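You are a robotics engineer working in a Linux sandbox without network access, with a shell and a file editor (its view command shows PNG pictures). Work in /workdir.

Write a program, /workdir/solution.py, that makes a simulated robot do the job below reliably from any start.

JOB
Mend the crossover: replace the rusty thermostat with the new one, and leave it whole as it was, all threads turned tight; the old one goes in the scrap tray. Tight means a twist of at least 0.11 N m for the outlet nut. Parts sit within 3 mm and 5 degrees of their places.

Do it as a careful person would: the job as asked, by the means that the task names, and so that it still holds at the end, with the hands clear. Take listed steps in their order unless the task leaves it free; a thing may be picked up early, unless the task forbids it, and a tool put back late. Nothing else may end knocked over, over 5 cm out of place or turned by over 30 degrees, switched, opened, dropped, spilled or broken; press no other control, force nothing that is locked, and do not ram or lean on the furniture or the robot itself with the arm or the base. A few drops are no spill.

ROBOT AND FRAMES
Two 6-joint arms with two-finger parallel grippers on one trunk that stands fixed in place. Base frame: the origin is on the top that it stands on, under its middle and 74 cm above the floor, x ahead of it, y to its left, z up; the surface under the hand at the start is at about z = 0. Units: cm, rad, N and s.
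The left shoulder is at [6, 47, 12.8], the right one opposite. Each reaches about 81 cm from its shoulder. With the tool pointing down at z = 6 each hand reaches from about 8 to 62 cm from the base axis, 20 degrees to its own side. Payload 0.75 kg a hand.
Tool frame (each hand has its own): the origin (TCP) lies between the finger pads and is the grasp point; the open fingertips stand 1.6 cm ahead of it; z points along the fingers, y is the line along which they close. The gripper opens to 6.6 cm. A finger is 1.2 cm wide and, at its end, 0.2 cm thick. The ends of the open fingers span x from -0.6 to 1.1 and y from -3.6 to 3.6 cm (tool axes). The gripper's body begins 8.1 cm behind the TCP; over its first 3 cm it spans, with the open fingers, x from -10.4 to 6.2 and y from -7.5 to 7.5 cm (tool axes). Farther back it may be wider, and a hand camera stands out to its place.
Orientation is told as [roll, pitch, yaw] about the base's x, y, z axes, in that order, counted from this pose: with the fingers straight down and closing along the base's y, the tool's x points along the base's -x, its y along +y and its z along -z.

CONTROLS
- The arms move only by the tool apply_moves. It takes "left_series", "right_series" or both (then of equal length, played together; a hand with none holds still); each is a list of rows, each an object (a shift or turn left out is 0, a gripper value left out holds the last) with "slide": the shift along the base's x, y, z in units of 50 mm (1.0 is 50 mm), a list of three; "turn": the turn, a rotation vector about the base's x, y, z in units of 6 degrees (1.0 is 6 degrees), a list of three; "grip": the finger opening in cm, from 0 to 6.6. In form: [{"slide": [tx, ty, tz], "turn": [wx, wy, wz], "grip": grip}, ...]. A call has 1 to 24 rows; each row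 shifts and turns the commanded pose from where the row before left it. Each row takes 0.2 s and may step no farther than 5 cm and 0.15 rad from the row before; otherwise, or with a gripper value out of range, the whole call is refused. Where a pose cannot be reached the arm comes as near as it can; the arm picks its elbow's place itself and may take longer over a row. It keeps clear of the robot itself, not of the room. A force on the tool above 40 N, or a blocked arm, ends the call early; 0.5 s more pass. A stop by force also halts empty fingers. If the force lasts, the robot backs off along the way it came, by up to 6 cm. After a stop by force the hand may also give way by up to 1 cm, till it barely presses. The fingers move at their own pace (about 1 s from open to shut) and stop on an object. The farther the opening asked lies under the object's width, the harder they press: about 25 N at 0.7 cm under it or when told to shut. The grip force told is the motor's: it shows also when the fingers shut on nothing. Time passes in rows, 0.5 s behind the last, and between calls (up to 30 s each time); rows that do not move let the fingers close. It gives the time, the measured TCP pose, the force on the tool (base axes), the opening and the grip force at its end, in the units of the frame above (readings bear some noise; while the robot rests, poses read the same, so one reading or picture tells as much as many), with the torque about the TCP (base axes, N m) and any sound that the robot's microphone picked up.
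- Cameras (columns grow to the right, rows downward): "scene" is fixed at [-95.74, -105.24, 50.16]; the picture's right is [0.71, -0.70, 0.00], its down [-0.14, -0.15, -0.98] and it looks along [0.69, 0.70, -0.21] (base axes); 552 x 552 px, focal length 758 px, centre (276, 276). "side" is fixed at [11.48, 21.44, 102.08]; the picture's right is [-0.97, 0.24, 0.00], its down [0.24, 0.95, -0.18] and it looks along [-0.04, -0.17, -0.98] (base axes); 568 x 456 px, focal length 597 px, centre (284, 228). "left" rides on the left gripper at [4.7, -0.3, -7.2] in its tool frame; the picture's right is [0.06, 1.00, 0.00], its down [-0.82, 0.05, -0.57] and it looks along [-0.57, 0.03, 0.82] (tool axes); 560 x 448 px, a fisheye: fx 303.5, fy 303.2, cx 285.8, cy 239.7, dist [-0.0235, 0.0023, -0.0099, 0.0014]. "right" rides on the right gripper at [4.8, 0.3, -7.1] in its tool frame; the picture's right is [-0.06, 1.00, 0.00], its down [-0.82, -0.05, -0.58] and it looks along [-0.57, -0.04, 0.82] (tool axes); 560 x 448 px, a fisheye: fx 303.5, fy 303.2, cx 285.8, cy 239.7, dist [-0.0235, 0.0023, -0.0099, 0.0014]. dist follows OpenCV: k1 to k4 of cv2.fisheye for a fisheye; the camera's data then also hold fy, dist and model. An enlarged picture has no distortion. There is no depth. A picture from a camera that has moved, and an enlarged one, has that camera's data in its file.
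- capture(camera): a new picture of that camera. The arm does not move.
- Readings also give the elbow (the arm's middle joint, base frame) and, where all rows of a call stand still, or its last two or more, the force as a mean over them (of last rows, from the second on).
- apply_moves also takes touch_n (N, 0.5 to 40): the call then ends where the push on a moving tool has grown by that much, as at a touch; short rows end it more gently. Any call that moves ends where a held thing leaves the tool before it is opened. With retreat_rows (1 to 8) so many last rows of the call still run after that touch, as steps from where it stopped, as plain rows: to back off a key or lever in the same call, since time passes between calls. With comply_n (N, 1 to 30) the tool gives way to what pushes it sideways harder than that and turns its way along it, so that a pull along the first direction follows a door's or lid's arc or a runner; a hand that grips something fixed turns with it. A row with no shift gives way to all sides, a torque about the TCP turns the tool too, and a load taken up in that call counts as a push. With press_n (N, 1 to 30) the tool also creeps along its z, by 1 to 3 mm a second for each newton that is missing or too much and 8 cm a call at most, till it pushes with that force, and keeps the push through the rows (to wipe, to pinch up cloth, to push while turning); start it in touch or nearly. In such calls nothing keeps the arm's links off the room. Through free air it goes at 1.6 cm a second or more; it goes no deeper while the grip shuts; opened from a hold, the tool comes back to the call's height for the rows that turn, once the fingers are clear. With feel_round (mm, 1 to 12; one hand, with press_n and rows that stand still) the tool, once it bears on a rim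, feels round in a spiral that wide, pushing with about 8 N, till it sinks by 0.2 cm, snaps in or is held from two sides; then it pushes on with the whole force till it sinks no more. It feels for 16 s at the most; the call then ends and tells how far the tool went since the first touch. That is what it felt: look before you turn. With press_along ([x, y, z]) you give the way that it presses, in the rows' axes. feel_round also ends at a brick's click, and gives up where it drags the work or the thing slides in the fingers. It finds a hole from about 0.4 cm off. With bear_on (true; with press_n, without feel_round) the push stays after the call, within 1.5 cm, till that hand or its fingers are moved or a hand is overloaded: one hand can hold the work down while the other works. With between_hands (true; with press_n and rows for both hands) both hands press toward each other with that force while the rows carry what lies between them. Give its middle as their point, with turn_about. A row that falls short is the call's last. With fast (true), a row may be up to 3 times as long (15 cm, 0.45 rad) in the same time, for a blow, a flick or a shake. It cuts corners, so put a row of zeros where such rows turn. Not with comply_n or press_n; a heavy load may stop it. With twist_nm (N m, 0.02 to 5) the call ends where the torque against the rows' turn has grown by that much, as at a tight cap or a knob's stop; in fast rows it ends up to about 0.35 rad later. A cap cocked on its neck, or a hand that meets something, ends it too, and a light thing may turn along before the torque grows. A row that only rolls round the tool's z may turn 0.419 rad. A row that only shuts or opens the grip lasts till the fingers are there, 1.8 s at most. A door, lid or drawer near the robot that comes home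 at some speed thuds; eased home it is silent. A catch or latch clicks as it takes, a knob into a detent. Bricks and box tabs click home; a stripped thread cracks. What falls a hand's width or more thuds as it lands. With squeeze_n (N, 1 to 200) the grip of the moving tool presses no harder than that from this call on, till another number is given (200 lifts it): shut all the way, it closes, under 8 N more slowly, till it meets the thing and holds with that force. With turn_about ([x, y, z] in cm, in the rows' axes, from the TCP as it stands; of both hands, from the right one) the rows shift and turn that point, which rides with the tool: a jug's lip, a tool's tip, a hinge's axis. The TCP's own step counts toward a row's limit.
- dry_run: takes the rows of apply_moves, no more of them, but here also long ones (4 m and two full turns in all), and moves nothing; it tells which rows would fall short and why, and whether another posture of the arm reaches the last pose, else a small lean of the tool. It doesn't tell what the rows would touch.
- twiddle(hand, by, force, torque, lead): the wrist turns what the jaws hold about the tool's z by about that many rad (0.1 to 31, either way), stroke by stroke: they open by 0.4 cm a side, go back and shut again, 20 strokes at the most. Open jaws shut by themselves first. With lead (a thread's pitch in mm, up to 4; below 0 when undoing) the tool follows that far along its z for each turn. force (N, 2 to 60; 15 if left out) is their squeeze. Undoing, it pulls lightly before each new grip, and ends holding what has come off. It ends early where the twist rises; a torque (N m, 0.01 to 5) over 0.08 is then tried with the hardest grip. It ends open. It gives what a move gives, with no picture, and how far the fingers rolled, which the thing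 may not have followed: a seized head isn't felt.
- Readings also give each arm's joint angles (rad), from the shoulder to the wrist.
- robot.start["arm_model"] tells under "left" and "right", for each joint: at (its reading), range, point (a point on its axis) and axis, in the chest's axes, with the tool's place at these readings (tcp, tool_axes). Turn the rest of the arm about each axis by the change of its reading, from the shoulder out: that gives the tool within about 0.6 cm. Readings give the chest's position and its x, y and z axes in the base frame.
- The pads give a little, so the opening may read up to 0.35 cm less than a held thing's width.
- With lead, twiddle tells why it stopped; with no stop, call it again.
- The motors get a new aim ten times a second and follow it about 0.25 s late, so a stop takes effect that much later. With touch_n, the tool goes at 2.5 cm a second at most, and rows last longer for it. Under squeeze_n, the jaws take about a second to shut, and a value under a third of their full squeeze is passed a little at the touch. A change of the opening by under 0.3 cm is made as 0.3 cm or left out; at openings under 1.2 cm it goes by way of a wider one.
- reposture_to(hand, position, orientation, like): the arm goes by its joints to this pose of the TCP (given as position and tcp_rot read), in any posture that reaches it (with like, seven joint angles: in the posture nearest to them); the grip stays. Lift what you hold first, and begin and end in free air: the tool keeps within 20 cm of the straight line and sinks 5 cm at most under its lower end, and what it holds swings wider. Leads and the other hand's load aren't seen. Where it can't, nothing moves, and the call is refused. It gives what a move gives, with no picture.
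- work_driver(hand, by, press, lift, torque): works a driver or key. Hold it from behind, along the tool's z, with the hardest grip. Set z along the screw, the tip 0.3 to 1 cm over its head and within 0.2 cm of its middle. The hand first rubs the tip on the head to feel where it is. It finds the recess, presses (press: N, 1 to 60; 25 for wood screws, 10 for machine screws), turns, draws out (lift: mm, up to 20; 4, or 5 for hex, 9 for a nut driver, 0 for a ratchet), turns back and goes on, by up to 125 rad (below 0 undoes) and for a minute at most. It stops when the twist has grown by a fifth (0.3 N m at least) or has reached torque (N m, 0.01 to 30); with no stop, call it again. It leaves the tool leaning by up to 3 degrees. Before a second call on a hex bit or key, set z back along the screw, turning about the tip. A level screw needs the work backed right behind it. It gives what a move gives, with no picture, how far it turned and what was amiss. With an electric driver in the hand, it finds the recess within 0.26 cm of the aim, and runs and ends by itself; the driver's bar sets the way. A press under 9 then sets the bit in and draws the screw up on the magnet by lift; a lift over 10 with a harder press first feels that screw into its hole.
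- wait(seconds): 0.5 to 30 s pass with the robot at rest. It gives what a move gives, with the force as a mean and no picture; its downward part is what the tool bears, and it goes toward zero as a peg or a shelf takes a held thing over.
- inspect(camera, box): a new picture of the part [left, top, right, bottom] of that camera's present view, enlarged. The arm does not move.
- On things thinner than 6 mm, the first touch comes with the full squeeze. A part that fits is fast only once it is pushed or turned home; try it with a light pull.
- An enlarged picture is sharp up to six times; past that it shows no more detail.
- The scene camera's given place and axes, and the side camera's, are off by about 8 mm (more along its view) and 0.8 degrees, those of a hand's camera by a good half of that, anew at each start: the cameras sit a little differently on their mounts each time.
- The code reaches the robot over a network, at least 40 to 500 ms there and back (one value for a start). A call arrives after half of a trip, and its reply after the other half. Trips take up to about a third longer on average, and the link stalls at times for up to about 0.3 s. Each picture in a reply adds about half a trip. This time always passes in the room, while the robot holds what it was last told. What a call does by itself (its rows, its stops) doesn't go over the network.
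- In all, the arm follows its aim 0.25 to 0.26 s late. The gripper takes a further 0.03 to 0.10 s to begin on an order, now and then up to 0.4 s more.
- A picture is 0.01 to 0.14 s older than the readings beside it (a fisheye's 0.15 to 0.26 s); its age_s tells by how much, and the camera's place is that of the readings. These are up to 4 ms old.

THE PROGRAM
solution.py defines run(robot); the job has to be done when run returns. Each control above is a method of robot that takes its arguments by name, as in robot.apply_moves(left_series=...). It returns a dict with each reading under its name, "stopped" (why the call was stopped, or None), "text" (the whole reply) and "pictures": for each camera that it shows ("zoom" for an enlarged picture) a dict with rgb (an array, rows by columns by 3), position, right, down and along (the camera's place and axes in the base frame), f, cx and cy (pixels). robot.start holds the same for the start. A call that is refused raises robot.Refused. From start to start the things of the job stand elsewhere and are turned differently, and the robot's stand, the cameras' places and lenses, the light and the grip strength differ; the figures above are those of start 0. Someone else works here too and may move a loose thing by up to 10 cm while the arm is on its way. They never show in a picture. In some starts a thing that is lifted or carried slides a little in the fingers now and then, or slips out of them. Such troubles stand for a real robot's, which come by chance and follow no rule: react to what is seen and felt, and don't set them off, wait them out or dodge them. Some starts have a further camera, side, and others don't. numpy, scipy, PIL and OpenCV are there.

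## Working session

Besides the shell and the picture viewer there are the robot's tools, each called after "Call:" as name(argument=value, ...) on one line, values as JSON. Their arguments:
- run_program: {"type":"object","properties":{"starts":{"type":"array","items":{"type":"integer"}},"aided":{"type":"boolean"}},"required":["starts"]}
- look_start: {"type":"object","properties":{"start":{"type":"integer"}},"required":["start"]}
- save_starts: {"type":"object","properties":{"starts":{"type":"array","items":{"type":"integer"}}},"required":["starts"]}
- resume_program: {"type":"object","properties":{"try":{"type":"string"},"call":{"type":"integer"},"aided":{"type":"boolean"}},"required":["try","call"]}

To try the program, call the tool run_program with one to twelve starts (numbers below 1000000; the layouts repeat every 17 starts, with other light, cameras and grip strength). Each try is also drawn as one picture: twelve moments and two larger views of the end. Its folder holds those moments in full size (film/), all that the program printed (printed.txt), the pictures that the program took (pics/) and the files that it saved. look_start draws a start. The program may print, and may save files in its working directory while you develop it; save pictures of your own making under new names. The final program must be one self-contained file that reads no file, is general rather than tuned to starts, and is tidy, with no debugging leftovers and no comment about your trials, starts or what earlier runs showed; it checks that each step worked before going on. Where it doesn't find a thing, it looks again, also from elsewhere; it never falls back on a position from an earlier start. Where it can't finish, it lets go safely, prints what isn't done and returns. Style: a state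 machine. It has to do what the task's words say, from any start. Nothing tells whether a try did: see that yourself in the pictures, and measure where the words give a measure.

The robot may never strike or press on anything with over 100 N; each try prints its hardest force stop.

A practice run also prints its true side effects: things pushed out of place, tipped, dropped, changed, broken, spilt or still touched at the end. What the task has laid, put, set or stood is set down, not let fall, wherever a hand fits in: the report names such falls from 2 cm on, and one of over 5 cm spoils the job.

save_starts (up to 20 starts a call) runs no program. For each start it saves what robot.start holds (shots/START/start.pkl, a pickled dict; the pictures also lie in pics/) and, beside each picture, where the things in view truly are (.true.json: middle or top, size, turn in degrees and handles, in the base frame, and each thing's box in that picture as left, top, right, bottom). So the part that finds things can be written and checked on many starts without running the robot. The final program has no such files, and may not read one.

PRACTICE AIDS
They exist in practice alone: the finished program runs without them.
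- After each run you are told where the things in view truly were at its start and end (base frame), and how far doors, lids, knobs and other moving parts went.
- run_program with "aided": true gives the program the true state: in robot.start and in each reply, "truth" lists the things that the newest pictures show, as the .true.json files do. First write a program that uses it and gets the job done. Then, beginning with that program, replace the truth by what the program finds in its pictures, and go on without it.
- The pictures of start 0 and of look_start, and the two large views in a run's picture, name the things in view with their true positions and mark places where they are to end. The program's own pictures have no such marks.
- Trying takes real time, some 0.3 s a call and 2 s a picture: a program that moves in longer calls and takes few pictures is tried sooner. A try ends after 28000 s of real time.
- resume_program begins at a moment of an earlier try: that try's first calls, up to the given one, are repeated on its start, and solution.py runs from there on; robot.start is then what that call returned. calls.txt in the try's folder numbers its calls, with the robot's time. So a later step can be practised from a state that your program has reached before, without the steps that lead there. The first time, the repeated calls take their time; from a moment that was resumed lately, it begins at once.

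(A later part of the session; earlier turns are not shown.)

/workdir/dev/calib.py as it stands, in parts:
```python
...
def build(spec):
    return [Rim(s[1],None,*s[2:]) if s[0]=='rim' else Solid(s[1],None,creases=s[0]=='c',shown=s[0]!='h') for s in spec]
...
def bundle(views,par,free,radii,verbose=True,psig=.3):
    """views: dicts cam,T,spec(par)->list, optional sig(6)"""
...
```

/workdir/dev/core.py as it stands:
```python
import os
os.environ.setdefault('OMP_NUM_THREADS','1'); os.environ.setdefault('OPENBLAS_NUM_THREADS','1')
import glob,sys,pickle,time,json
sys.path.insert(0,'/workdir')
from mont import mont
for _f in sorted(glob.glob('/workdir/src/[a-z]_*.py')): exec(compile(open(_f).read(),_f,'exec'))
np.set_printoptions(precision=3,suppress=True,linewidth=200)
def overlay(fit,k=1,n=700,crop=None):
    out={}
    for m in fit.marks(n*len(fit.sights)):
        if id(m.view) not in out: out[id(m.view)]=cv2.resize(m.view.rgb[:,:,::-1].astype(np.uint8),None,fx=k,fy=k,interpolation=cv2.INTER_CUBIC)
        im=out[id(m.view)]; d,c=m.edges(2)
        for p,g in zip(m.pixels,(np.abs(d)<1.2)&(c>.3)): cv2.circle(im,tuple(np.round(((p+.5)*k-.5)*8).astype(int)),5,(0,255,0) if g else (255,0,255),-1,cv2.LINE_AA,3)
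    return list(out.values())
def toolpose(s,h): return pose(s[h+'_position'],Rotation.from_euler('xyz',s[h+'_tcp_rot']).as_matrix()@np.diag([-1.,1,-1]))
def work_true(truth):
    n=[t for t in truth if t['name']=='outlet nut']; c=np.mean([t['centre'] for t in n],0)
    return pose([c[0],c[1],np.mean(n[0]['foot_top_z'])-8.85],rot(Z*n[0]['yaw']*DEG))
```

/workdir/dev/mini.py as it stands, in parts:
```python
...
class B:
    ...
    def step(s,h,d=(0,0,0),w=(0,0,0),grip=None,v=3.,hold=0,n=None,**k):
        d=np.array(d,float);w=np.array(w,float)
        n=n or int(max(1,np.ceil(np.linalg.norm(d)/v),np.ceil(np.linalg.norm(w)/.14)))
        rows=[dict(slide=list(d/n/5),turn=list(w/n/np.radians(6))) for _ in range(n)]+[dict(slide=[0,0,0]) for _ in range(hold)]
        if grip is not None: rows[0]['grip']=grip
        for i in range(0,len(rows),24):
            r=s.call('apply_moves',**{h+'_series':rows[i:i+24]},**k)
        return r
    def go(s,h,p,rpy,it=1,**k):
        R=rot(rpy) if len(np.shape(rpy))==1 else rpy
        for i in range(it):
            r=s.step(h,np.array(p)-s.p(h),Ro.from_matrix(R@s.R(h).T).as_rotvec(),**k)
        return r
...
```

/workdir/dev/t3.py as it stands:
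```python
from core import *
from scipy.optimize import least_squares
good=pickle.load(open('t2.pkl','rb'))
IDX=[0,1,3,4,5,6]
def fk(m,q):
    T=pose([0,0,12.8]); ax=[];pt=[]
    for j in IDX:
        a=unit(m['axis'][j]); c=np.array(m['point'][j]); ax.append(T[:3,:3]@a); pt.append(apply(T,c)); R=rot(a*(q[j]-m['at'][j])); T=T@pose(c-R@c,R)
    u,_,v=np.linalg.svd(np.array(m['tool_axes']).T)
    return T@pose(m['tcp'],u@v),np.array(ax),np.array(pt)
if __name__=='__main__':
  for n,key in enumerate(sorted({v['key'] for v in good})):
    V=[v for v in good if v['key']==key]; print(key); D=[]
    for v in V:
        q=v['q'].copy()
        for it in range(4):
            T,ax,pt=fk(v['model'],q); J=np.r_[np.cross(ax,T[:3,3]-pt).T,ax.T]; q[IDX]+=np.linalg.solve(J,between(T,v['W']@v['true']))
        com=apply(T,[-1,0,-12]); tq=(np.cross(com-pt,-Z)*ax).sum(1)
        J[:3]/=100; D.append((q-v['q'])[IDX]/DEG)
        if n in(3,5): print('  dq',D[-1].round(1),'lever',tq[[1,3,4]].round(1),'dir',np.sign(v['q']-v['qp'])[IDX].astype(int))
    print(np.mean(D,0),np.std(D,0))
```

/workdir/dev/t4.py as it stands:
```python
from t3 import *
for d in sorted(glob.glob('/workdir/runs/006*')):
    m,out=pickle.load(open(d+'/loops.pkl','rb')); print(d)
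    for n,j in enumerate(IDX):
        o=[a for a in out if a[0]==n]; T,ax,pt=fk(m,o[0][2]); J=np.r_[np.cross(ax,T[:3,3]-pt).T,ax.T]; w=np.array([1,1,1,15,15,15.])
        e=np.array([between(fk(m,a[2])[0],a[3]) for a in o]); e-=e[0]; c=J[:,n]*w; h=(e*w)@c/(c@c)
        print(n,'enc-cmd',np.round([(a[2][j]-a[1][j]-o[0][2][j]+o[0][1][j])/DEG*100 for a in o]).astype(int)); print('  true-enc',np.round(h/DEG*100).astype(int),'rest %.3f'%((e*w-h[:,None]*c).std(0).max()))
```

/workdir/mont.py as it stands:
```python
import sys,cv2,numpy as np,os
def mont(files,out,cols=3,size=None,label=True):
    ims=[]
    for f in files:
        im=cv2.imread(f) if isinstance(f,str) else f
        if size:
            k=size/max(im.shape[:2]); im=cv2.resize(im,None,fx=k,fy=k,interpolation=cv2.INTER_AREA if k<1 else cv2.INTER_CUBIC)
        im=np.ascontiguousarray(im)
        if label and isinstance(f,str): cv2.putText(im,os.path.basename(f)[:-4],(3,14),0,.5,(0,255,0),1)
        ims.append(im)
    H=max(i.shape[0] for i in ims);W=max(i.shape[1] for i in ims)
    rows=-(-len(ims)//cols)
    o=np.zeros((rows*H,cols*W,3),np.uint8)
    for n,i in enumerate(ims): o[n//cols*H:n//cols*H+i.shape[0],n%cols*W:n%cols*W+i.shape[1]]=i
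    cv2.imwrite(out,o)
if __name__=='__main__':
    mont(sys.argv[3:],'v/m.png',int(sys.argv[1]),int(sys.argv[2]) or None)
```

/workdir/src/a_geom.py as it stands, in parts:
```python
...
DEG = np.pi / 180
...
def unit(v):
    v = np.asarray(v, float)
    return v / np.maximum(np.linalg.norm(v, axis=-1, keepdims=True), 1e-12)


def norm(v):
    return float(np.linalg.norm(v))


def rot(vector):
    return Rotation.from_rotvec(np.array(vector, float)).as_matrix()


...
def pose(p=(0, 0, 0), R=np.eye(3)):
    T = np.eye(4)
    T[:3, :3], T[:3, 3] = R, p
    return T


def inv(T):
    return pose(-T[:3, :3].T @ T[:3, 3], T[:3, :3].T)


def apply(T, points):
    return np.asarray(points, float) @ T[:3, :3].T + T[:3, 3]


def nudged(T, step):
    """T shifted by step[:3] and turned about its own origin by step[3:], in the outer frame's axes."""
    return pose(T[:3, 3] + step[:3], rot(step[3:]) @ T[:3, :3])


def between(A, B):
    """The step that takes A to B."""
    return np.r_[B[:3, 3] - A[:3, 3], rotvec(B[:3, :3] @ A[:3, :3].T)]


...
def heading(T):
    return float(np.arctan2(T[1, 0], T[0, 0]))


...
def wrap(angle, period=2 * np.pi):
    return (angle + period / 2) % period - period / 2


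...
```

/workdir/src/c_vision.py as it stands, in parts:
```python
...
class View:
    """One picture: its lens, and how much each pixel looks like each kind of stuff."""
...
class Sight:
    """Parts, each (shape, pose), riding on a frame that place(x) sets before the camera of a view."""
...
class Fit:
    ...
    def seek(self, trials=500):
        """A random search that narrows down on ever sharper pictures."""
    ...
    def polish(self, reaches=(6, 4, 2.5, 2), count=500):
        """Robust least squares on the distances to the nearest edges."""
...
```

Call:
run_program(starts=[15,14], aided=true)

```text
start 15: the program crashed; ended at 0 s after 0 calls; force stops 0; side effects: none; picture: runs/007_start15/film.png
truly, at the start (base frame, cm): new thermostat middle [25.2, -21.7, 2.0], turned -10.0 degrees; water outlet middle [17.6, -3.8, 10.9], turned -86.0 degrees; outlet nut middle [16.6, 1.8, 8.4], turned -86.0 degrees; outlet nut middle [17.4, -9.4, 8.4], turned -86.0 degrees; scrap top [11.4, 24.9, 0.0], turned -86.0 degrees; thermostat leaflet middle [45.2, -5.2, 12.8], turned -78.0 degrees; thermostat holder middle [14.4, -31.1, 1.2], turned -86.0 degrees; scrap tray middle [11.4, 24.9, 1.3], turned -86.0 degrees
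truly, at the end (base frame, cm): new thermostat middle [25.2, -21.7, 2.0], turned -10.0 degrees; water outlet middle [17.6, -3.8, 10.9], turned -86.0 degrees; outlet nut middle [16.6, 1.8, 8.4], turned -86.0 degrees; outlet nut middle [17.4, -9.4, 8.4], turned -86.0 degrees; scrap top [11.4, 24.9, 0.0], turned -86.0 degrees; thermostat leaflet middle [45.2, -5.2, 12.8], turned -78.0 degrees; thermostat holder middle [14.4, -31.1, 1.2], turned -86.0 degrees; scrap tray middle [11.4, 24.9, 1.3], turned -86.0 degrees
Traceback (most recent call last):
  File "solution.py", line 3, in <module>
    from t3 import *
  File "/workdir/dev/t3.py", line 3, in <module>
    good=pickle.load(open('t2.pkl','rb'))
                     ~~~~^^^^^^^^^^^^^^^
FileNotFoundError: [Errno 2] No such file or directory: 't2.pkl'

start 14: the program crashed; ended at 0 s after 0 calls; force stops 0; side effects: none; picture: runs/007_start14/film.png
truly, at the start (base frame, cm): new thermostat middle [30.1, 19.2, 2.2], turned -130.0 degrees; water outlet middle [16.6, 8.4, 11.1], turned 83.0 degrees; outlet nut middle [16.5, 2.8, 8.7], turned 83.0 degrees; outlet nut middle [17.8, 13.9, 8.7], turned 83.0 degrees; scrap top [17.2, -20.8, 0.2], turned 83.0 degrees; thermostat holder middle [24.7, 34.7, 1.4], turned 83.0 degrees; scrap tray middle [17.2, -20.8, 1.5], turned 83.0 degrees
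truly, at the end (base frame, cm): new thermostat middle [30.1, 19.2, 2.2], turned -130.0 degrees; water outlet middle [16.6, 8.4, 11.1], turned 83.0 degrees; outlet nut middle [16.5, 2.8, 8.7], turned 83.0 degrees; outlet nut middle [17.8, 13.9, 8.7], turned 83.0 degrees; scrap top [17.2, -20.8, 0.2], turned 83.0 degrees; thermostat holder middle [24.7, 34.7, 1.4], turned 83.0 degrees; scrap tray middle [17.2, -20.8, 1.5], turned 83.0 degrees
Traceback (most recent call last):
  File "solution.py", line 3, in <module>
    from t3 import *
  File "/workdir/dev/t3.py", line 3, in <module>
    good=pickle.load(open('t2.pkl','rb'))
                     ~~~~^^^^^^^^^^^^^^^
FileNotFoundError: [Errno 2] No such file or directory: 't2.pkl'
```

```bash
cd /workdir/dev; python3 t4.py
```

```text
(no output)
```

```bash
cd /workdir/dev; sed -i "s#open('t2.pkl'#open('/workdir/dev/t2.pkl'#" t3.py; sed -i "s#glob.glob('/workdir/runs/006\*')#[os.path.dirname(f) for f in glob.glob('/workdir/runs/*/loops.pkl')]#" t4.py
```

```text
(no output)
```

Call:
run_program(starts=[15,14], aided=true)

```text
start 15: the program ran to its end; ended at 128 s after 220 calls; force stops 0; side effects: none; picture: runs/008_start15/film.png
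truly, at the start (base frame, cm): new thermostat middle [25.2, -21.7, 2.0], turned -10.0 degrees; water outlet middle [17.6, -3.8, 10.9], turned -86.0 degrees; outlet nut middle [16.6, 1.8, 8.4], turned -86.0 degrees; outlet nut middle [17.4, -9.4, 8.4], turned -86.0 degrees; scrap top [11.4, 24.9, 0.0], turned -86.0 degrees; thermostat leaflet middle [45.2, -5.2, 12.8], turned -78.0 degrees; thermostat holder middle [14.4, -31.1, 1.2], turned -86.0 degrees; scrap tray middle [11.4, 24.9, 1.3], turned -86.0 degrees
truly, at the end (base frame, cm): new thermostat middle [25.2, -21.7, 2.0], turned -10.0 degrees; water outlet middle [17.6, -3.8, 10.9], turned -86.0 degrees; outlet nut middle [16.6, 1.8, 8.4], turned -86.0 degrees; outlet nut middle [17.4, -9.4, 8.4], turned -86.0 degrees; scrap top [11.4, 24.9, 0.0], turned -86.0 degrees; thermostat leaflet middle [45.2, -5.2, 12.8], turned -78.0 degrees; scrap tray middle [11.4, 24.9, 1.3], turned -86.0 degrees; thermostat holder middle [14.4, -31.1, 1.2], turned -86.0 degrees

start 14: the program ran to its end; ended at 136 s after 220 calls; force stops 0; side effects: none; picture: runs/008_start14/film.png
truly, at the start (base frame, cm): new thermostat middle [30.1, 19.2, 2.2], turned -130.0 degrees; water outlet middle [16.6, 8.4, 11.1], turned 83.0 degrees; outlet nut middle [16.5, 2.8, 8.7], turned 83.0 degrees; outlet nut middle [17.8, 13.9, 8.7], turned 83.0 degrees; scrap top [17.2, -20.8, 0.2], turned 83.0 degrees; thermostat holder middle [24.7, 34.7, 1.4], turned 83.0 degrees; scrap tray middle [17.2, -20.8, 1.5], turned 83.0 degrees
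truly, at the end (base frame, cm): new thermostat middle [30.1, 19.2, 2.2], turned -130.0 degrees; water outlet middle [16.6, 8.4, 11.1], turned 83.0 degrees; outlet nut middle [16.5, 2.8, 8.7], turned 83.0 degrees; outlet nut middle [17.8, 13.9, 8.7], turned 83.0 degrees; scrap top [17.2, -20.8, 0.2], turned 83.0 degrees; scrap tray middle [17.2, -20.8, 1.5], turned 83.0 degrees; thermostat holder middle [24.7, 34.7, 1.4], turned 83.0 degrees; thermostat leaflet middle [-16.5, 0.0, 13.1], turned 82.0 degrees
```

```bash
cd /workdir/dev; python3 t4.py
```

```text
/workdir/runs/008_start14
0 enc-cmd [ 0 36 39 46 48 45 41 55 40 15 12 -7 -9 -5 -2 14 11]
  true-enc [ 0 15 31 26 25 28 24 19 29 26 19 21 17 16 14 19 17] rest 0.018
1 enc-cmd [  0  42  67  92 117 142 167 192 217 192 167 142 117  92  67  42  17]
  true-enc [ 0 16 15 15 16 15 15 15 14 15 14 15 14 14 15 15 14] rest 0.019
2 enc-cmd [  0  68  61 106  83  99  69  74 102  57  29  36  31   9 -19  -1 -17]
  true-enc [ 0 52 70 57 59 64 70 61 57 57 50 53 48 52 59 58 62] rest 0.027
3 enc-cmd [ 0 68 73 61 71 76 81 80 62 17 35 19 31 49 16 28 34]
  true-enc [ 0 40 49 52 49 57 46 37 48 43 40 44 44  9 40 39 37] rest 0.028
4 enc-cmd [  0  51  38  83  60  65  58  34  79  34  29  -4  20 -14  27  22   0]
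  true-enc [ 0 34 29 26 24 30 29 28 27 25 15 19 12 24 24  6 16] rest 0.024
5 enc-cmd [  0  45  61  49  54  59  52  40  51   6   1 -16  -9  -3  -7  16  23]
  true-enc [ 0 46 39 55 38 38 51 44 41 41 37 44 32 39 33 14 32] rest 0.012
/workdir/runs/008_start15
0 enc-cmd [ 0 36 44 35 54 56 53 49 40 15  1  5 14 18 21  8 -6]
  true-enc [ 0 14 17 20 22 19 19 14 21 16 12 14 15 13 10 11 12] rest 0.044
1 enc-cmd [  0  25  50  75 100 125 150 175 200 175 150 125 100  75  50  25   0]
  true-enc [ 0 14 13 14 13 13 12 13 12 13  9 11 11 10 11 10 10] rest 0.013
2 enc-cmd [  0  45  38  43  83  47  81  57  74  17   1   7  -9 -14  10  -7 -11]
  true-enc [ 0 29 39 28 38 31 28 22 24 28 25 28 17 24 36 35 29] rest 0.025
3 enc-cmd [ 0 56 50 66 83 47 69 63 79 46 29 13 42 -3 21 45  0]
  true-enc [ 0 28 37 44 37 44 37 39 42 19 35 36 29 35 40 27 38] rest 0.018
4 enc-cmd [  0  62  50  43  31  36  29  23  16 -29 -39 -79 -49 -25 -19  -7   0]
  true-enc [ 0 77 87 87 81 82 85 91 88 87 73 83 70 73 63 82 75] rest 0.023
5 enc-cmd [ 0 56 61 78 60 59 69 74 62 34 24 -4 31  9  4 16  0]
  true-enc [ 0 35 36 31 51 41 32 38 53 17 23 38 23 32 15 21 40] rest 0.010
```

```bash
cd /workdir; cat > solution.py <<'E'
import sys; sys.path.insert(0,'/workdir/dev')
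import mini
from t3 import *
def run(robot):
    b=mini.B(robot); h='right'; m=robot.start['arm_model'][h]; C=toolpose(b.s,h); out=[]
    b.go('left',[24,33,28],[0,0,0],v=2)
    def ik(T,q):
        q=np.array(q)
        for it in range(20):
            A,ax,pt=fk(m,q); J=np.r_[np.cross(ax,A[:3,3]-pt).T,ax.T]; q[IDX]+=np.clip(np.linalg.solve(J,between(A,T)),-.2,.2)
        return q
    qc=np.array(b.s[h+'_joint angles'])
    def to(T,tag):
        nonlocal C,qc
        e=between(C,T); b.step(h,e[:3],e[3:],v=2,hold=2); C=T; qc=ik(T,qc)
        out.append((tag,qc.copy(),np.array(b.s[h+'_joint angles']),np.r_[b.s[h+'_contact_force'],b.s[h+'_ft_torque']],b.s['stopped']))
    for pi,p in enumerate(([17,4,21],[17,-8,21],[20,-25,15])):
        to(pose(p,mini.R0),(pi,-1))
        for n,j in enumerate(IDX):
            if pi and n not in(1,2): continue
            st=[.1,.3,.12,.15,.15,.15][n]*DEG*(1.5 if pi else 1); N=14 if pi==0 else 9
            for d in [-N]+[1]*N+[-1]*N+[N]:
                q2=qc.copy(); q2[j]+=d*st; to(fk(m,q2)[0],(pi,n))
    pickle.dump((m,out),open('fric.pkl','wb'))
E
cat > dev/t5.py <<'E'
from t3 import *
for f in sorted(glob.glob('/workdir/runs/*/fric.pkl')):
    m,out=pickle.load(open(f,'rb')); print(f,[o[4] for o in out if o[4]])
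    for tag in sorted({o[0] for o in out}):
        if tag[1]<0: continue
        j=IDX[tag[1]]; print(tag,' '.join('%d'%round((o[1][j]-o[2][j])/DEG*100) for o in out if o[0]==tag))
    D=np.array([(o[1]-o[2])[IDX]/DEG for o in out]); A=[]
    for o in out:
        T,ax,pt=fk(m,o[2]); J=np.r_[np.cross(ax,T[:3,3]-pt).T/100,ax.T]; A.append(np.r_[J[:3,:3].T@o[3][:3],J[3:,3:].T@o[3][3:],1])
    A=np.array(A); k=np.array([o[0][0]==0 for o in out]); c=np.linalg.lstsq(A[k],D[k],rcond=None)[0]; print(c.T.round(2),(D-A@c)[k].std(0),(D-A@c)[~k].std(0))
E
```

```text
(no output)
```

Call:
run_program(starts=[15,2], aided=true)

```text
start 15: the program ran to its end; ended at 324 s after 264 calls; force stops 0; side effects: none; picture: runs/009_start15/film.png
truly, at the start (base frame, cm): new thermostat middle [25.2, -21.7, 2.0], turned -10.0 degrees; water outlet middle [17.6, -3.8, 10.9], turned -86.0 degrees; outlet nut middle [16.6, 1.8, 8.4], turned -86.0 degrees; outlet nut middle [17.4, -9.4, 8.4], turned -86.0 degrees; scrap top [11.4, 24.9, 0.0], turned -86.0 degrees; thermostat leaflet middle [45.2, -5.2, 12.8], turned -78.0 degrees; thermostat holder middle [14.4, -31.1, 1.2], turned -86.0 degrees; scrap tray middle [11.4, 24.9, 1.3], turned -86.0 degrees
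truly, at the end (base frame, cm): new thermostat middle [25.2, -21.7, 2.0], turned -10.0 degrees; water outlet middle [17.6, -3.8, 10.9], turned -86.0 degrees; outlet nut middle [16.6, 1.8, 8.4], turned -86.0 degrees; outlet nut middle [17.4, -9.4, 8.4], turned -86.0 degrees; scrap top [11.4, 24.9, 0.0], turned -86.0 degrees; thermostat holder middle [14.4, -31.1, 1.2], turned -86.0 degrees; scrap tray middle [11.4, 24.9, 1.3], turned -86.0 degrees; thermostat leaflet middle [45.2, -5.2, 12.8], turned -78.0 degrees

start 2: the program ran to its end; ended at 383 s after 264 calls; force stops 0; side effects: none; picture: runs/009_start2/film.png
truly, at the start (base frame, cm): new thermostat middle [18.8, -18.9, 2.4], turned 95.0 degrees; water outlet middle [20.2, -0.5, 11.3], turned -88.0 degrees; outlet nut middle [19.4, 5.0, 8.8], turned -88.0 degrees; outlet nut middle [19.9, -6.2, 8.8], turned -88.0 degrees; scrap top [15.1, 28.3, 0.4], turned -88.0 degrees; thermostat leaflet middle [47.6, -6.6, 13.2], turned -75.0 degrees; thermostat holder middle [16.2, -27.7, 1.6], turned -88.0 degrees; scrap tray middle [15.1, 28.3, 1.7], turned -88.0 degrees
truly, at the end (base frame, cm): new thermostat middle [18.8, -18.9, 2.4], turned 95.0 degrees; water outlet middle [20.2, -0.5, 11.3], turned -88.0 degrees; outlet nut middle [19.4, 5.0, 8.8], turned -88.0 degrees; outlet nut middle [19.9, -6.2, 8.8], turned -88.0 degrees; scrap top [15.1, 28.3, 0.4], turned -88.0 degrees; thermostat holder middle [16.2, -27.7, 1.6], turned -88.0 degrees; scrap tray middle [15.1, 28.3, 1.7], turned -88.0 degrees; thermostat leaflet middle [47.6, -6.6, 13.2], turned -75.0 degrees
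```

```bash
cd /workdir/dev; python3 t5.py
```

```text
/workdir/runs/009_start15/fric.pkl []
(0, 0) -30 -20 -10 0 4 -9 1 0 4 3 1 0 4 2 1 -9 -19 -29 -39 -38 -36 -40 -39 -37 -36 -40 -39 -37 -36 -10
(0, 1) -234 -198 -168 -138 -108 -78 -48 -18 12 42 72 33 35 65 95 53 23 -7 -37 -67 -97 -115 -145 -187 -217 -235 -225 -187 -217 14
(0, 2) -51 -39 -27 -15 -3 -8 -76 -64 -64 -23 -11 -68 -56 -32 48 36 24 12 52 57 45 62 50 61 49 -3 -15 -27 -39 -83
(0, 3) 24 39 54 69 55 70 57 72 52 67 65 80 66 81 62 47 32 51 36 50 35 37 22 30 32 40 25 28 35 56
(0, 4) 41 56 19 34 49 64 16 31 29 44 30 45 20 35 10 -5 -54 -69 19 4 -11 -9 -24 -16 -31 6 -9 56 41 39
(0, 5) -40 -25 -10 5 20 6 21 -4 11 26 1 16 -3 12 27 12 -3 -18 -33 -25 -40 -55 -42 -28 -43 -58 -39 -54 -29 -2
(1, 1) -145 -100 -55 -10 35 80 85 73 78 88 43 -2 -47 -92 -137 -147 -135 -151 -116 100
(1, 2) -55 -37 -19 -1 17 12 13 31 8 26 8 -10 -22 -40 -35 -53 -42 -49 -50 55
(2, 1) -15 30 75 120 119 153 146 134 127 121 76 31 -3 -36 -24 -29 -5 -39 -21 132
(2, 2) -49 -31 -13 5 23 13 31 26 27 10 -8 -26 -44 -50 -45 -23 -41 -42 -20 22
[[-0.09  0.   -0.   -0.02  0.03 -0.21 -0.17]
 [-0.01 -0.83  0.53  0.01 -0.69  0.36 -0.28]
 [ 0.02  0.12  0.05  0.62  1.52  1.72 -0.5 ]
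 [-0.1  -0.   -0.01 -0.66 -0.05 -1.22  0.51]
 [-0.02 -0.12 -0.06 -0.1  -1.51 -0.72  0.29]
 [ 0.07  0.01  0.   -0.43  0.04 -1.48 -0.11]] [0.068 0.278 0.372 0.119 0.278 0.111] [0.098 0.642 0.466 0.187 0.343 0.095]
/workdir/runs/009_start2/fric.pkl []
(0, 0) -47 -37 -27 -28 -30 -20 -27 -17 -18 -20 -16 -17 -18 -26 -27 -37 -47 -46 -56 -60 -58 -46 -50 -48 -47 -57 -50 -48 -47 -16
(0, 1) -203 -161 -125 -84 -65 -35 6 25 55 85 109 99 117 90 120 90 60 19 0 -30 -71 -101 -120 -144 -180 -210 -131 -161 -185 126
(0, 2) -33 -21 -61 -49 -25 -13 -1 -24 -12 -57 -56 -44 -32 -78 -37 -60 -72 19 7 -5 -29 -29 27 15 3 20 8 -15 -27 -20
(0, 3) 52 67 65 80 95 82 97 77 92 79 76 91 66 81 96 81 66 51 53 38 46 49 34 30 32 29 37 27 12 85
(0, 4) 73 76 91 106 64 79 71 86 101 116 -1 14 29 38 53 38 29 -3 -30 -4 21 6 -21 -36 52 37 -6 -21 32 82
(0, 5) -28 -13 2 -23 -8 7 22 2 17 4 19 5 20 6 21 6 -9 -24 -39 -14 -29 -44 -19 -34 -49 -35 -50 -25 -40 -19
(1, 1) -116 -60 -15 30 75 120 137 130 158 111 66 21 -24 -69 -114 -119 -106 -100 -145 88
(1, 2) -27 -9 -2 16 34 40 41 36 37 32 25 -4 -22 -40 -58 -53 -71 -72 -50 15
(2, 1) 47 80 125 170 215 209 208 201 206 200 155 110 65 43 38 10 34 52 24 228
(2, 2) -48 -30 -12 6 24 31 49 50 56 46 28 10 -8 -26 -27 -34 -40 -41 -30 51
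[[-0.03 -0.03  0.02 -0.17 -0.03 -0.45 -0.29]
 [-0.02 -0.8   0.52  0.97 -0.96  0.25  0.18]
 [ 0.01 -0.1   0.14 -1.04  1.48  1.37 -0.69]
 [-0.02  0.04 -0.02 -0.84  0.1  -0.75  0.58]
 [-0.05  0.04 -0.14  1.07 -1.65  0.38  0.25]
 [ 0.06  0.01 -0.01  0.01 -0.07 -0.78 -0.2 ]] [0.088 0.286 0.449 0.104 0.309 0.115] [0.132 0.755 0.529 0.235 0.49  0.165]
```

```bash
cd /workdir/dev; cat > t6.py <<'E'
from t3 import *
S=np.array([.35,.35,.35,.006,.006,.006]); xs=[]
for s in [i for i in range(36) if i!=25]:
    st=pickle.load(open(f'/workdir/shots/{s}/start.pkl','rb'))
    for h in ('left','right'):
        v=View(st['pictures'][h]); Tn=inv(toolpose(st,h))@v.told
        f=Fit([Sight(v,[(FINGERS[k],pose((0,k*3.3,0))) for k in (-1,1)],lambda x:inv(nudged(Tn,S*x)))],6).seek().polish()
        xs.append(np.r_[f.x*S*[1,1,1,57,57,57],f.match,f.likeness])
xs=np.array(xs); print(xs.mean(0),xs.std(0),xs.min(0),xs.max(0),sep='\n')
for key in (('_start2','left'),('_start2','right')):
    V=[v for v in good if v['key']==key]
    def res(x,full=False):
        r=[]
        for v in V:
            T0,ax,pt=fk(v['model'],v['q']); q=v['q'].copy(); q[IDX]+=x[:6]
            tq=(np.cross(apply(T0,[-1,0,-11])-pt,-Z)*ax).sum(1); q[IDX]+=x[6:12]*tq/40
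            T=nudged(v['tool'],between(T0,fk(v['model'],q)[0]))@nudged(np.eye(4),x[18:24])
            r.append(between(T,nudged(v['W'],x[12:18])@v['true']))
        r=np.array(r)
        if full: return r
        return np.r_[(r/[.04,.04,.04,.002,.002,.002]).ravel(),x/np.r_[[.04]*6,[.03]*6,.05,.05,.05,.002,.002,.006,.2,.05,.2,.003,.003,.003]]
    x=least_squares(res,np.zeros(24),loss='soft_l1',f_scale=2).x; r=res(x,True)
    print(' off',(x[:6]/DEG).round(2),'sag',(x[6:12]/DEG).round(2),'\n W',x[12:15].round(2),(x[15:18]/DEG).round(2),'tool',x[18:21].round(2),(x[21:]/DEG).round(2),'med',np.median(np.abs(r),0)*[1,1,1,57,57,57],np.abs(r[:,:3]).max(1).round(2))
E
python3 t6.py
```

```text
[ 0.014 -0.044  0.038  0.03   0.01  -0.001  0.987  1.609]
[0.335 0.304 0.427 0.21  0.245 0.298 0.016 0.09 ]
[-0.711 -1.019 -0.975 -0.653 -0.54  -1.012  0.93   1.309]
[0.766 0.521 0.976 0.587 0.644 0.788 1.    1.759]
 off [-0.   -0.67  0.24  0.92 -0.94  1.34] sag [ 0.    0.25  0.04 -1.35 -1.16  0.11] 
 W [ 0.01 -0.03 -0.01] [ 0.05 -0.13 -0.2 ] tool [-0.03  0.01 -0.1 ] [ 0.1   0.06 -0.01] med [0.02  0.035 0.031 0.058 0.062 0.066] [0.05 0.04 0.04 0.04 0.04 0.04 0.05 0.1  0.07 0.09 0.01 0.09 0.08 0.03 0.06 0.04]
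 off [-0.58  0.98 -1.82 -2.78  4.29  2.93] sag [-0.   -0.02  0.47 -0.34 -1.56  0.06] 
 W [-0.02  0.01 -0.02] [ 0.03 -0.31 -1.29] tool [ 0.1   0.04 -0.04] [-0.15  0.14  0.01] med [0.054 0.055 0.147 0.124 0.09  0.084] [0.23 0.17 0.35 0.37 0.41 0.13 0.75 1.04 0.04 0.77 0.26 0.02 0.04 0.18 0.07 0.2 ]
```

```bash
cd /workdir/dev; sed -i '2,9d' t6.py; echo "for v,a in zip(V,r): print(v['q'][IDX].round(2),(a*[1,1,1,57,57,57]).round(2),v['F'][:3])" >> t6.py; python3 t6.py | tail -16
```

```text
[ 1.26  0.7   0.49 -0.1   2.11 -0.04] [0.07 0.23 0.09 0.15 0.16 0.04] [-0.3 -0.6 -6.2]
[ 1.28  0.18  1.38 -0.04  1.6   0.06] [ 0.   -0.03 -0.17 -0.03  0.03  0.2 ] [ 4.2 15.   4.3]
[ 1.31  0.7   0.52 -0.15  1.94  0.19] [ 0.06  0.13 -0.35 -1.03  0.21  0.02] [ -4.9 -22.4 -11. ]
[ 1.31  0.82  0.28 -0.14  2.09  0.21] [-0.37 -0.01  0.07  0.09 -0.06 -0.15] [ -2.4 -11.6  -4.2]
[ 1.26  0.82  0.27 -0.03  2.1   0.33] [-0.41 -0.04  0.06  0.1  -0.15 -0.11] [ -2.4  -7.4 -12.6]
[1.2  0.29 1.26 0.12 1.56 0.67] [ 0.01 -0.04 -0.13  0.02  0.03 -0.08] [ 5.4 15.5  5.7]
[1.24 0.78 0.39 0.2  1.99 0.98] [-0.34 -0.11 -0.75 -1.79  0.49 -0.27] [ -7.2 -18.3  -8.3]
[1.27 0.49 0.93 0.1  1.74 1.09] [ 0.24  0.52  1.04  1.92 -0.88  0.06] [ 7.  20.4  8.2]
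[1.17 0.27 1.16 0.05 1.77 1.16] [ 0.03 -0.04 -0.04 -0.1  -0.05  0.03] [ 6.4 16.2  5.3]
[1.29 0.78 0.39 0.01 2.02 1.45] [-0.3  -0.17 -0.77 -2.15  0.52 -0.12] [ -5.  -19.   -7.7]
[1.17 0.32 1.08 0.21 1.7  1.55] [ 0.07  0.11  0.26  0.61 -0.25 -0.08] [ 6.7 17.2  7.9]
[1.15 0.32 1.06 0.1  1.7  1.67] [ 0.02 -0.    0.01 -0.07 -0.12  0.07] [-2.9 -6.  -8.1]
[1.25 0.39 1.05 0.12 1.74 1.94] [-0.03 -0.04  0.   -0.08 -0.04  0.04] [ -5.3 -14.4  -6.3]
[ 1.24  0.68  0.5  -0.04  1.99  2.08] [0.04 0.05 0.18 0.09 0.06 0.1 ] [ -7.9 -21.3 -11. ]
[ 1.23  0.51  0.93 -0.1   1.67  2.24] [ 0.05 -0.07 -0.07 -0.15  0.05  0.09] [ 7.4 21.9  7.5]
[1.16 0.5  0.88 0.2  1.64 2.39] [-0.02  0.06  0.2   0.27  0.05 -0.04] [ -7.  -14.6  -7.7]
```

```bash
cd /workdir
cat > src/d_arm.py <<'E'


# ---------------------------------------------------------------- one arm and its camera

JOINTS = [0, 1, 3, 4, 5, 6]
DOWN = np.diag([-1.0, 1.0, -1.0])
TIP = pose((0, 0, TIP_Z))
OPEN = 6.6


class Trouble(Exception):
    """A step did not work; the state machine looks again and decides how to go on."""


def hand_at(tip, yaw, pitch=0.0):
    """The tool pose whose axis passes the fingertips at tip; its camera looks along yaw, and down by pitch more."""
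    return pose(tip, rot(Z * yaw) @ rot(Y * pitch) @ DOWN) @ inv(TIP)


def tip_of(T):
    return apply(T, TIP[:3, 3])


class Arm:
    """Moves a hand in the work frame.

    The joints read wrongly by degrees and stick by friction. A Kalman filter, fed by sights of the crossover,
    learns where the hand truly is; its state is the work's place (6), the joints' offsets (6), their sag (6)
    and what their coarse readings leave out (6). Each joint's aim is led by its friction.
    """

    def __init__(self, robot, name):
        self.robot, self.name = robot, name
        self.side = 1 if name == "left" else -1
        model = robot.start["arm_model"][name]
        chest = pose(robot.start["chest position"], np.array(robot.start["chest axes"]).T)
        self.zero, self.limits = np.array(model["at"])[JOINTS], np.array(model["range"])[JOINTS]
        self.axes = unit(np.array(model["axis"])[JOINTS] @ chest[:3, :3].T)
        self.pivots = apply(chest, np.array(model["point"])[JOINTS])
        self.flange = chest @ pose(model["tcp"], Rotation.from_matrix(np.array(model["tool_axes"]).T).as_matrix())
        self.lead = np.zeros(6)
        self.work = np.eye(4)
        self.errors = np.zeros(24)
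        self.doubt = np.diag(np.r_[2, 2, 0.6, 0.003, 0.003, 0.06, 0.02, 0.02, 0.03, 0.04, 0.05, 0.06,
                                   [0.02] * 6, [5e-4] * 6] ** 2)
        self.note(robot.start)
        self.told_mount = inv(self.chain(self.q)[0]) @ View(robot.start["pictures"][name]).told
        self.mount = self.told_mount

    def note(self, reply):
        q = np.array(reply[self.name + "_joint angles"])[JOINTS]
        moved = np.abs(q - getattr(self, "q", q))
        for j in np.nonzero(moved > 0.0011)[0]:
            self.errors[18 + j] = self.doubt[18 + j] = self.doubt[:, 18 + j] = 0
            self.doubt[18 + j, 18 + j] = 5e-4 ** 2
            self.doubt[6 + j, 6 + j] += 0.002 ** 2 * moved[j]
        self.q = q
        self.width, self.squeeze = reply[self.name + "_grip_width"], reply[self.name + "_grasp_force"]
        self.torque = np.array(reply[self.name + "_ft_torque"])
        self.stopped = reply["stopped"]
        return reply

    # ---- kinematics

    def chain(self, q):
        """The tool's pose in the base frame and its Jacobian."""
        T, axes, pivots = np.eye(4), np.empty((6, 3)), np.empty((6, 3))
        for j, R in enumerate(rot(self.axes * (q - self.zero)[:, None])):
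            axes[j], pivots[j] = T[:3, :3] @ self.axes[j], apply(T, self.pivots[j])
            T = T @ pose(self.pivots[j] - R @ self.pivots[j], R)
        T = T @ self.flange
        return T, np.r_[np.cross(axes, T[:3, 3] - pivots).T, axes.T]

    def true(self, q):
        """The tool's true pose in the work frame at these readings, its Jacobian, and the joints' loads."""
        T, J = self.chain(q)
        load = -(J[2] + np.cross(J[3:].T, T[:3, :3] @ [-1, 0, -11])[:, 2]) / 40
        T, J = self.chain(q + self.errors[6:12] + self.errors[12:18] * load + self.errors[18:])
        base = self.base
        return base @ T, np.r_[base[:3, :3] @ J[:3], base[:3, :3] @ J[3:]], load

    @property
    def base(self):
        """The base frame in the work frame."""
        return nudged(HERE, self.errors[:6]) @ inv(self.work)

    @property
    def pose(self):
        return self.true(self.q)[0]

    def solve(self, target, q=None):
        """The readings at which the tool is truly at target, or None."""
        if q is None:
            aim = inv(self.base) @ target
            swing = -self.side * np.arctan2(aim[1, 3] - self.pivots[0, 1], aim[0, 3] - self.pivots[0, 0])
            q = np.array([swing, 0, 1.5, 0, 1.6, wrap(swing + self.side * heading(aim[:3, :3] @ DOWN))])
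        for _ in range(40):
            T, J, _ = self.true(q)
            miss = between(T, target)
            if norm(miss * [1, 1, 1, 20, 20, 20]) < 2e-3:
                free = (q > self.limits[:, 0] + [0.05, 0.05, 0.3, 0.05, 0.05, 0.03]) & (q < self.limits[:, 1] - 0.03)
                return q if free.all() else None
            step = np.linalg.solve(J.T @ J + 1e-6 * np.eye(6), J.T @ miss)
            q = q + step * min(1, 0.4 / np.abs(step).max())
        return None

    # ---- moving

    def friction(self, q):
        """How far each joint trails its aim while it moves."""
        reach = norm((self.chain(q)[0][:3, 3] - self.pivots[0])[:2])
        return np.array([0.19, 0.15 + 0.024 * reach, 0.38, 0.18, 0.18, 0.24]) * DEG

    def send(self, aims, grip=None, rest=1, **options):
        """Plays joint aims, the first being the present one."""
        poses = [self.chain(q)[0] for q in aims]
        steps = [between(a, b) for a, b in zip(poses, poses[1:])] + [np.zeros(6)] * rest
        rows = [{"slide": (s[:3] / 5).round(5).tolist(), "turn": (s[3:] / (6 * DEG)).round(5).tolist()} for s in steps]
        if grip is not None:
            rows[0]["grip"] = float(grip)
        for first in range(0, len(rows), 24):
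            self.note(self.robot.apply_moves(**{self.name + "_series": rows[first:first + 24]}, **options))
            if self.stopped:
                self.lead[:] = 0
                raise Trouble(self.stopped)

    def follow(self, path, pace=1.0, **options):
        """Takes the joints through the readings in path; a joint that is to move gets its slack taken up first."""
        aims, last, lead = [self.q + self.lead], self.q.copy(), self.lead.copy()
        here = self.q
        for q in path:
            moves = np.abs(q - last) > 0.0006
            last = np.where(moves, q, last)
            new_lead = np.where(moves, np.sign(q - here) * self.friction(q), lead)
            stops = [here + new_lead] * bool(np.abs(new_lead - lead).max() > DEG) + [last + new_lead]
            for aim in stops:
                turn = np.abs(aim - aims[-1])
                step = between(self.chain(aims[-1])[0], self.chain(aim)[0])
                rows = max(norm(step[:3]) / (2.6 * pace), turn[:3].max() / 0.075,
                           norm(step[3:]) / (0.14 if turn[:5].any() else 0.4 * pace))
                aims += list(np.linspace(aims[-1], aim, int(np.ceil(rows)) + 1)[1:])
            here, lead = last, new_lead
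        before = self.q
        self.send(aims, **options)
        band = self.friction(self.q)
        slid = (np.abs(self.q - before) > 0.01) & (np.sign(self.q - before) == np.sign(lead))
        self.lead = np.where(slid, lead, np.clip(aims[-1] - self.q, -band, band))

    def move(self, *targets, pace=1.0, **options):
        """Straight lines through the targets."""
        path, q, here = [], self.q, self.pose
        for target in targets:
            step = between(here, target)
            count = int(np.ceil(max(norm(step[:3]) / (2.3 * pace), norm(step[3:]) / 0.125, 1e-6)))
            for k in range(1, count + 1):
                q = self.solve(nudged(here, step * k / count), q)
                if q is None:
                    raise Trouble("a pose is out of the %s arm's reach" % self.name)
                path.append(q)
            here = target
        self.follow(path, pace, **options)

    def grip(self, width, force=200):
        self.send([self.q], grip=width, squeeze_n=force)

    def rest(self):
        self.note(self.robot.wait(seconds=0.5))

    # ---- seeing

    def look(self):
        """A picture from the hand's camera, once the arm has come to rest."""
        for _ in range(4):
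            time.sleep(0.3)
            view = View(self.robot.capture(camera=self.name)["pictures"][self.name])
            if norm(view.told[:3, 3] - (self.chain(self.q)[0] @ self.told_mount)[:3, 3]) < 0.16:
                break
            self.rest()
        return view

    def fingers(self):
        return [(FINGERS[side], pose((0, side * self.width / 2, 0))) for side in (-1, 1)]

    def blockers(self):
        return [(shape, inv(self.mount) @ at, 0.06) for shape, at in self.fingers()]

    def find_mount(self, shots):
        """Where the camera sits, from pictures of the hand's own fingers: (view, fingers)."""
        scale = np.repeat([0.4, 0.005], 3)
        sights = [Sight(view, fingers, lambda x: inv(nudged(self.told_mount, scale * x))) for view, fingers in shots]
        fit = max((Fit(sights, 6, seed).seek().polish() for seed in range(3)), key=lambda f: f.match)
        self.mount = nudged(self.told_mount, scale * fit.x)
        return fit.match > 0.85

    def locate(self, view, parts, blockers=()):
        """Fits the crossover and what sits on it to a view. Returns the camera's pose, and whether it was seen."""
        T, J, load = self.true(self.q)
        shift = np.eye(6)
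        shift[:3, 3:] = np.cross(np.eye(3), T[:3, 3] - self.errors[:3]).T
        H = np.c_[shift, J, J * load, J]
        expected = H @ self.doubt @ H.T
        root = np.linalg.cholesky(expected + np.diag(np.repeat([0.15, 0.008], 3) ** 2))
        sight = Sight(view, parts, lambda x: inv(nudged(T, root @ x) @ self.mount), self.blockers() + list(blockers))
        for seed in range(3):
            fit = Fit([sight], 6, seed).seek().polish()
            if fit.match > 0.62 or fit.length < 300:
                break
        if fit.match <= 0.62 or fit.length < 300:
            return T @ self.mount, False
        noise = root @ fit.spread @ root.T + np.diag(np.repeat([0.01, 0.0008], 3) ** 2)
        gain = self.doubt @ H.T @ np.linalg.inv(expected + noise)
        self.errors = self.errors + gain @ (root @ fit.x)
        self.doubt = self.doubt - gain @ H @ self.doubt
        return nudged(T, root @ fit.x) @ self.mount, True
E
sed -i '1i import time\n' src/a_geom.py
cat > dev/rec.py <<'E'
import pickle,time,os
class Rec:
    """dev proxy: records calls"""
    def __init__(s,robot,first=0):
        s.r=robot; s.start=robot.start; s.Refused=robot.Refused; s.n=first; s.f=open('log.pkl','wb'); s.out=open('dev.txt','w'); s.last=dict(robot.start); s.truth={}
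        pickle.dump((s.n,'start',{},robot.start),s.f)
    def say(s,*a): print('[%d %.0fs]'%(s.n,s.last.get('t',0)),*a,file=s.out,flush=True)
    def __getattr__(s,name):
        def f(**k):
            r=getattr(s.r,name)(**k); s.n+=1; s.last.update(r)
            pickle.dump((s.n,name,k,r),s.f); s.f.flush()
            if r['stopped']: s.say('STOP',name,r['stopped'])
            for line in r['text'].split('\n'):
                if name not in('capture','inspect') and not line.startswith(('t:','left','right','chest')) and not (r['stopped'] and r['stopped'][:20] in line): s.say('  TEXT',line)
            return r
        return f
def load(d):
    out=[]
    with open(d+'/log.pkl','rb') as f:
        while True:
            try: out.append(pickle.load(f))
            except Exception: return out
def zoom(robot,start,cam,p,r):
    import numpy as np
    c=start['pictures'][cam]; d=np.array(p)-c['position']; z=d@c['along']
    u=c['cx']+c['f']*(d@c['right'])/z; v=c['cy']+c['f']*(d@c['down'])/z; k=c['f']*r/z
    H,W=c['rgb'].shape[:2]
    return robot.inspect(camera=cam,box=[int(max(0,u-k)),int(max(0,v-k)),int(min(W,u+k)),int(min(H,v+k))])
E
cat > dev/exp.py <<'E'
from core import *
from rec import *
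ASM=[(CROSSOVER,HERE),(OUTLET,pose((0,0,7)))]
def setup(robot):
    W=work_true(robot.start['truth']); arms={}
    for h in ('left','right'):
        a=arms[h]=Arm(robot,h); a.work=W
        a.move(a.base@hand_at((22,a.side*28,24),0))
        v=a.look(); robot.say(a.find_mount([(v,a.fingers())]),between(a.told_mount,a.mount))
    for h,a in arms.items():
        for p,yaw in (((W[0,3],W[1,3]+a.side*14,21),-.5*a.side),((W[0,3],W[1,3]+a.side*6,18),0)):
            a.move(a.base@hand_at(p,yaw)); fix(robot,a)
        a.move(a.base@hand_at((22,a.side*28,24),0))
    return arms
def fix(robot,a,parts=ASM,bl=()):
    v=a.look(); P=a.pose; C,ok=a.locate(v,parts,bl); T=C@inv(a.mount)
    robot.say('fix',ok,'innov',(between(P,T)*[1,1,1,57,57,57]).round(2),'res',(between(a.pose,T)*[1,1,1,57,57,57]).round(2),'tip',tip_of(T).round(2),'axis',(T[:2,2]*57).round(1))
    return v,C
def show(robot,a,tag=''):
    T=a.pose; robot.say(tag,'tip',tip_of(T).round(2),'axis',(T[:2,2]*57).round(1),'yaw %.1f'%(heading(T[:3,:3]@DOWN)/DEG),'w',a.width,a.squeeze,'F',robot.last[a.name+'_contact_force'],'Tq',a.torque)
def side(robot,st,a,p,r=4): zoom(robot,st,'scene',apply(a.work,p),r)
def keep(robot,arms,st,tag):
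    for a in arms.values(): a.robot=None
    pickle.dump((robot.n,arms,st),open(f'/workdir/dev/state_{tag}.pkl','wb')); robot.say('KEEP',tag)
    for a in arms.values(): a.robot=robot
def back(robot,tag):
    n,arms,st=pickle.load(open(f'/workdir/dev/state_{tag}.pkl','rb')); robot=Rec(robot,n)
    for a in arms.values(): a.robot=robot
    return robot,arms,st
E
cat > solution.py <<'E'
import sys; sys.path.insert(0,'/workdir/dev')
from exp import *
def run(robot):
    st=robot.start; robot=Rec(robot); arms=setup(robot); a=arms['left']; sx=-5.6; yaw=90*DEG
    a.move(hand_at((sx,0,17),yaw),grip=2.4); fix(robot,a)
    yaw=120*DEG
    for z in (11,10,9.8):
        a.move(hand_at((sx,0,z),yaw),pace=.5); fix(robot,a)
    a.move(hand_at((sx,0,8.65),yaw),pace=.2); fix(robot,a); show(robot,a)
    keep(robot,arms,st,'nut')
    a.grip(0,15); show(robot,a); fix(robot,a); side(robot,st,a,(sx,0,10))
    for i in range(3):
        t=time.time(); r=a.note(robot.twiddle(hand=a.name,by=-20,force=20,lead=-1.25)); show(robot,a,time.time()-t); fix(robot,a); side(robot,st,a,(sx,0,10)); robot.say([x for x in robot.last['truth'] if 'nut' in x['name']])
        if a.width<1.6: break
E
```

```text
(no output)
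```

Call:
run_program(starts=[15], aided=true)

```text
start 15: the program ran to its end; ended at 69 s after 31 calls; force stops 0; side effects: ts nut is still touched; picture: runs/010_start15/film.png
truly, at the start (base frame, cm): new thermostat middle [25.2, -21.7, 2.0], turned -10.0 degrees; water outlet middle [17.6, -3.8, 10.9], turned -86.0 degrees; outlet nut middle [16.6, 1.8, 8.4], turned -86.0 degrees; outlet nut middle [17.4, -9.4, 8.4], turned -86.0 degrees; scrap top [11.4, 24.9, 0.0], turned -86.0 degrees; thermostat leaflet middle [45.2, -5.2, 12.8], turned -78.0 degrees; thermostat holder middle [14.4, -31.1, 1.2], turned -86.0 degrees; scrap tray middle [11.4, 24.9, 1.3], turned -86.0 degrees
truly, at the end (base frame, cm): new thermostat middle [25.2, -21.7, 2.0], turned -10.0 degrees; water outlet middle [17.6, -3.8, 10.9], turned -86.0 degrees; outlet nut middle [16.6, 1.8, 8.4], turned -51.0 degrees; outlet nut middle [17.4, -9.4, 8.4], turned -86.0 degrees; scrap top [11.4, 24.9, 0.0], turned -86.0 degrees; scrap tray middle [11.4, 24.9, 1.3], turned -86.0 degrees; thermostat holder middle [14.4, -31.1, 1.2], turned -86.0 degrees; thermostat leaflet middle [45.2, -5.2, 12.8], turned -78.0 degrees
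```

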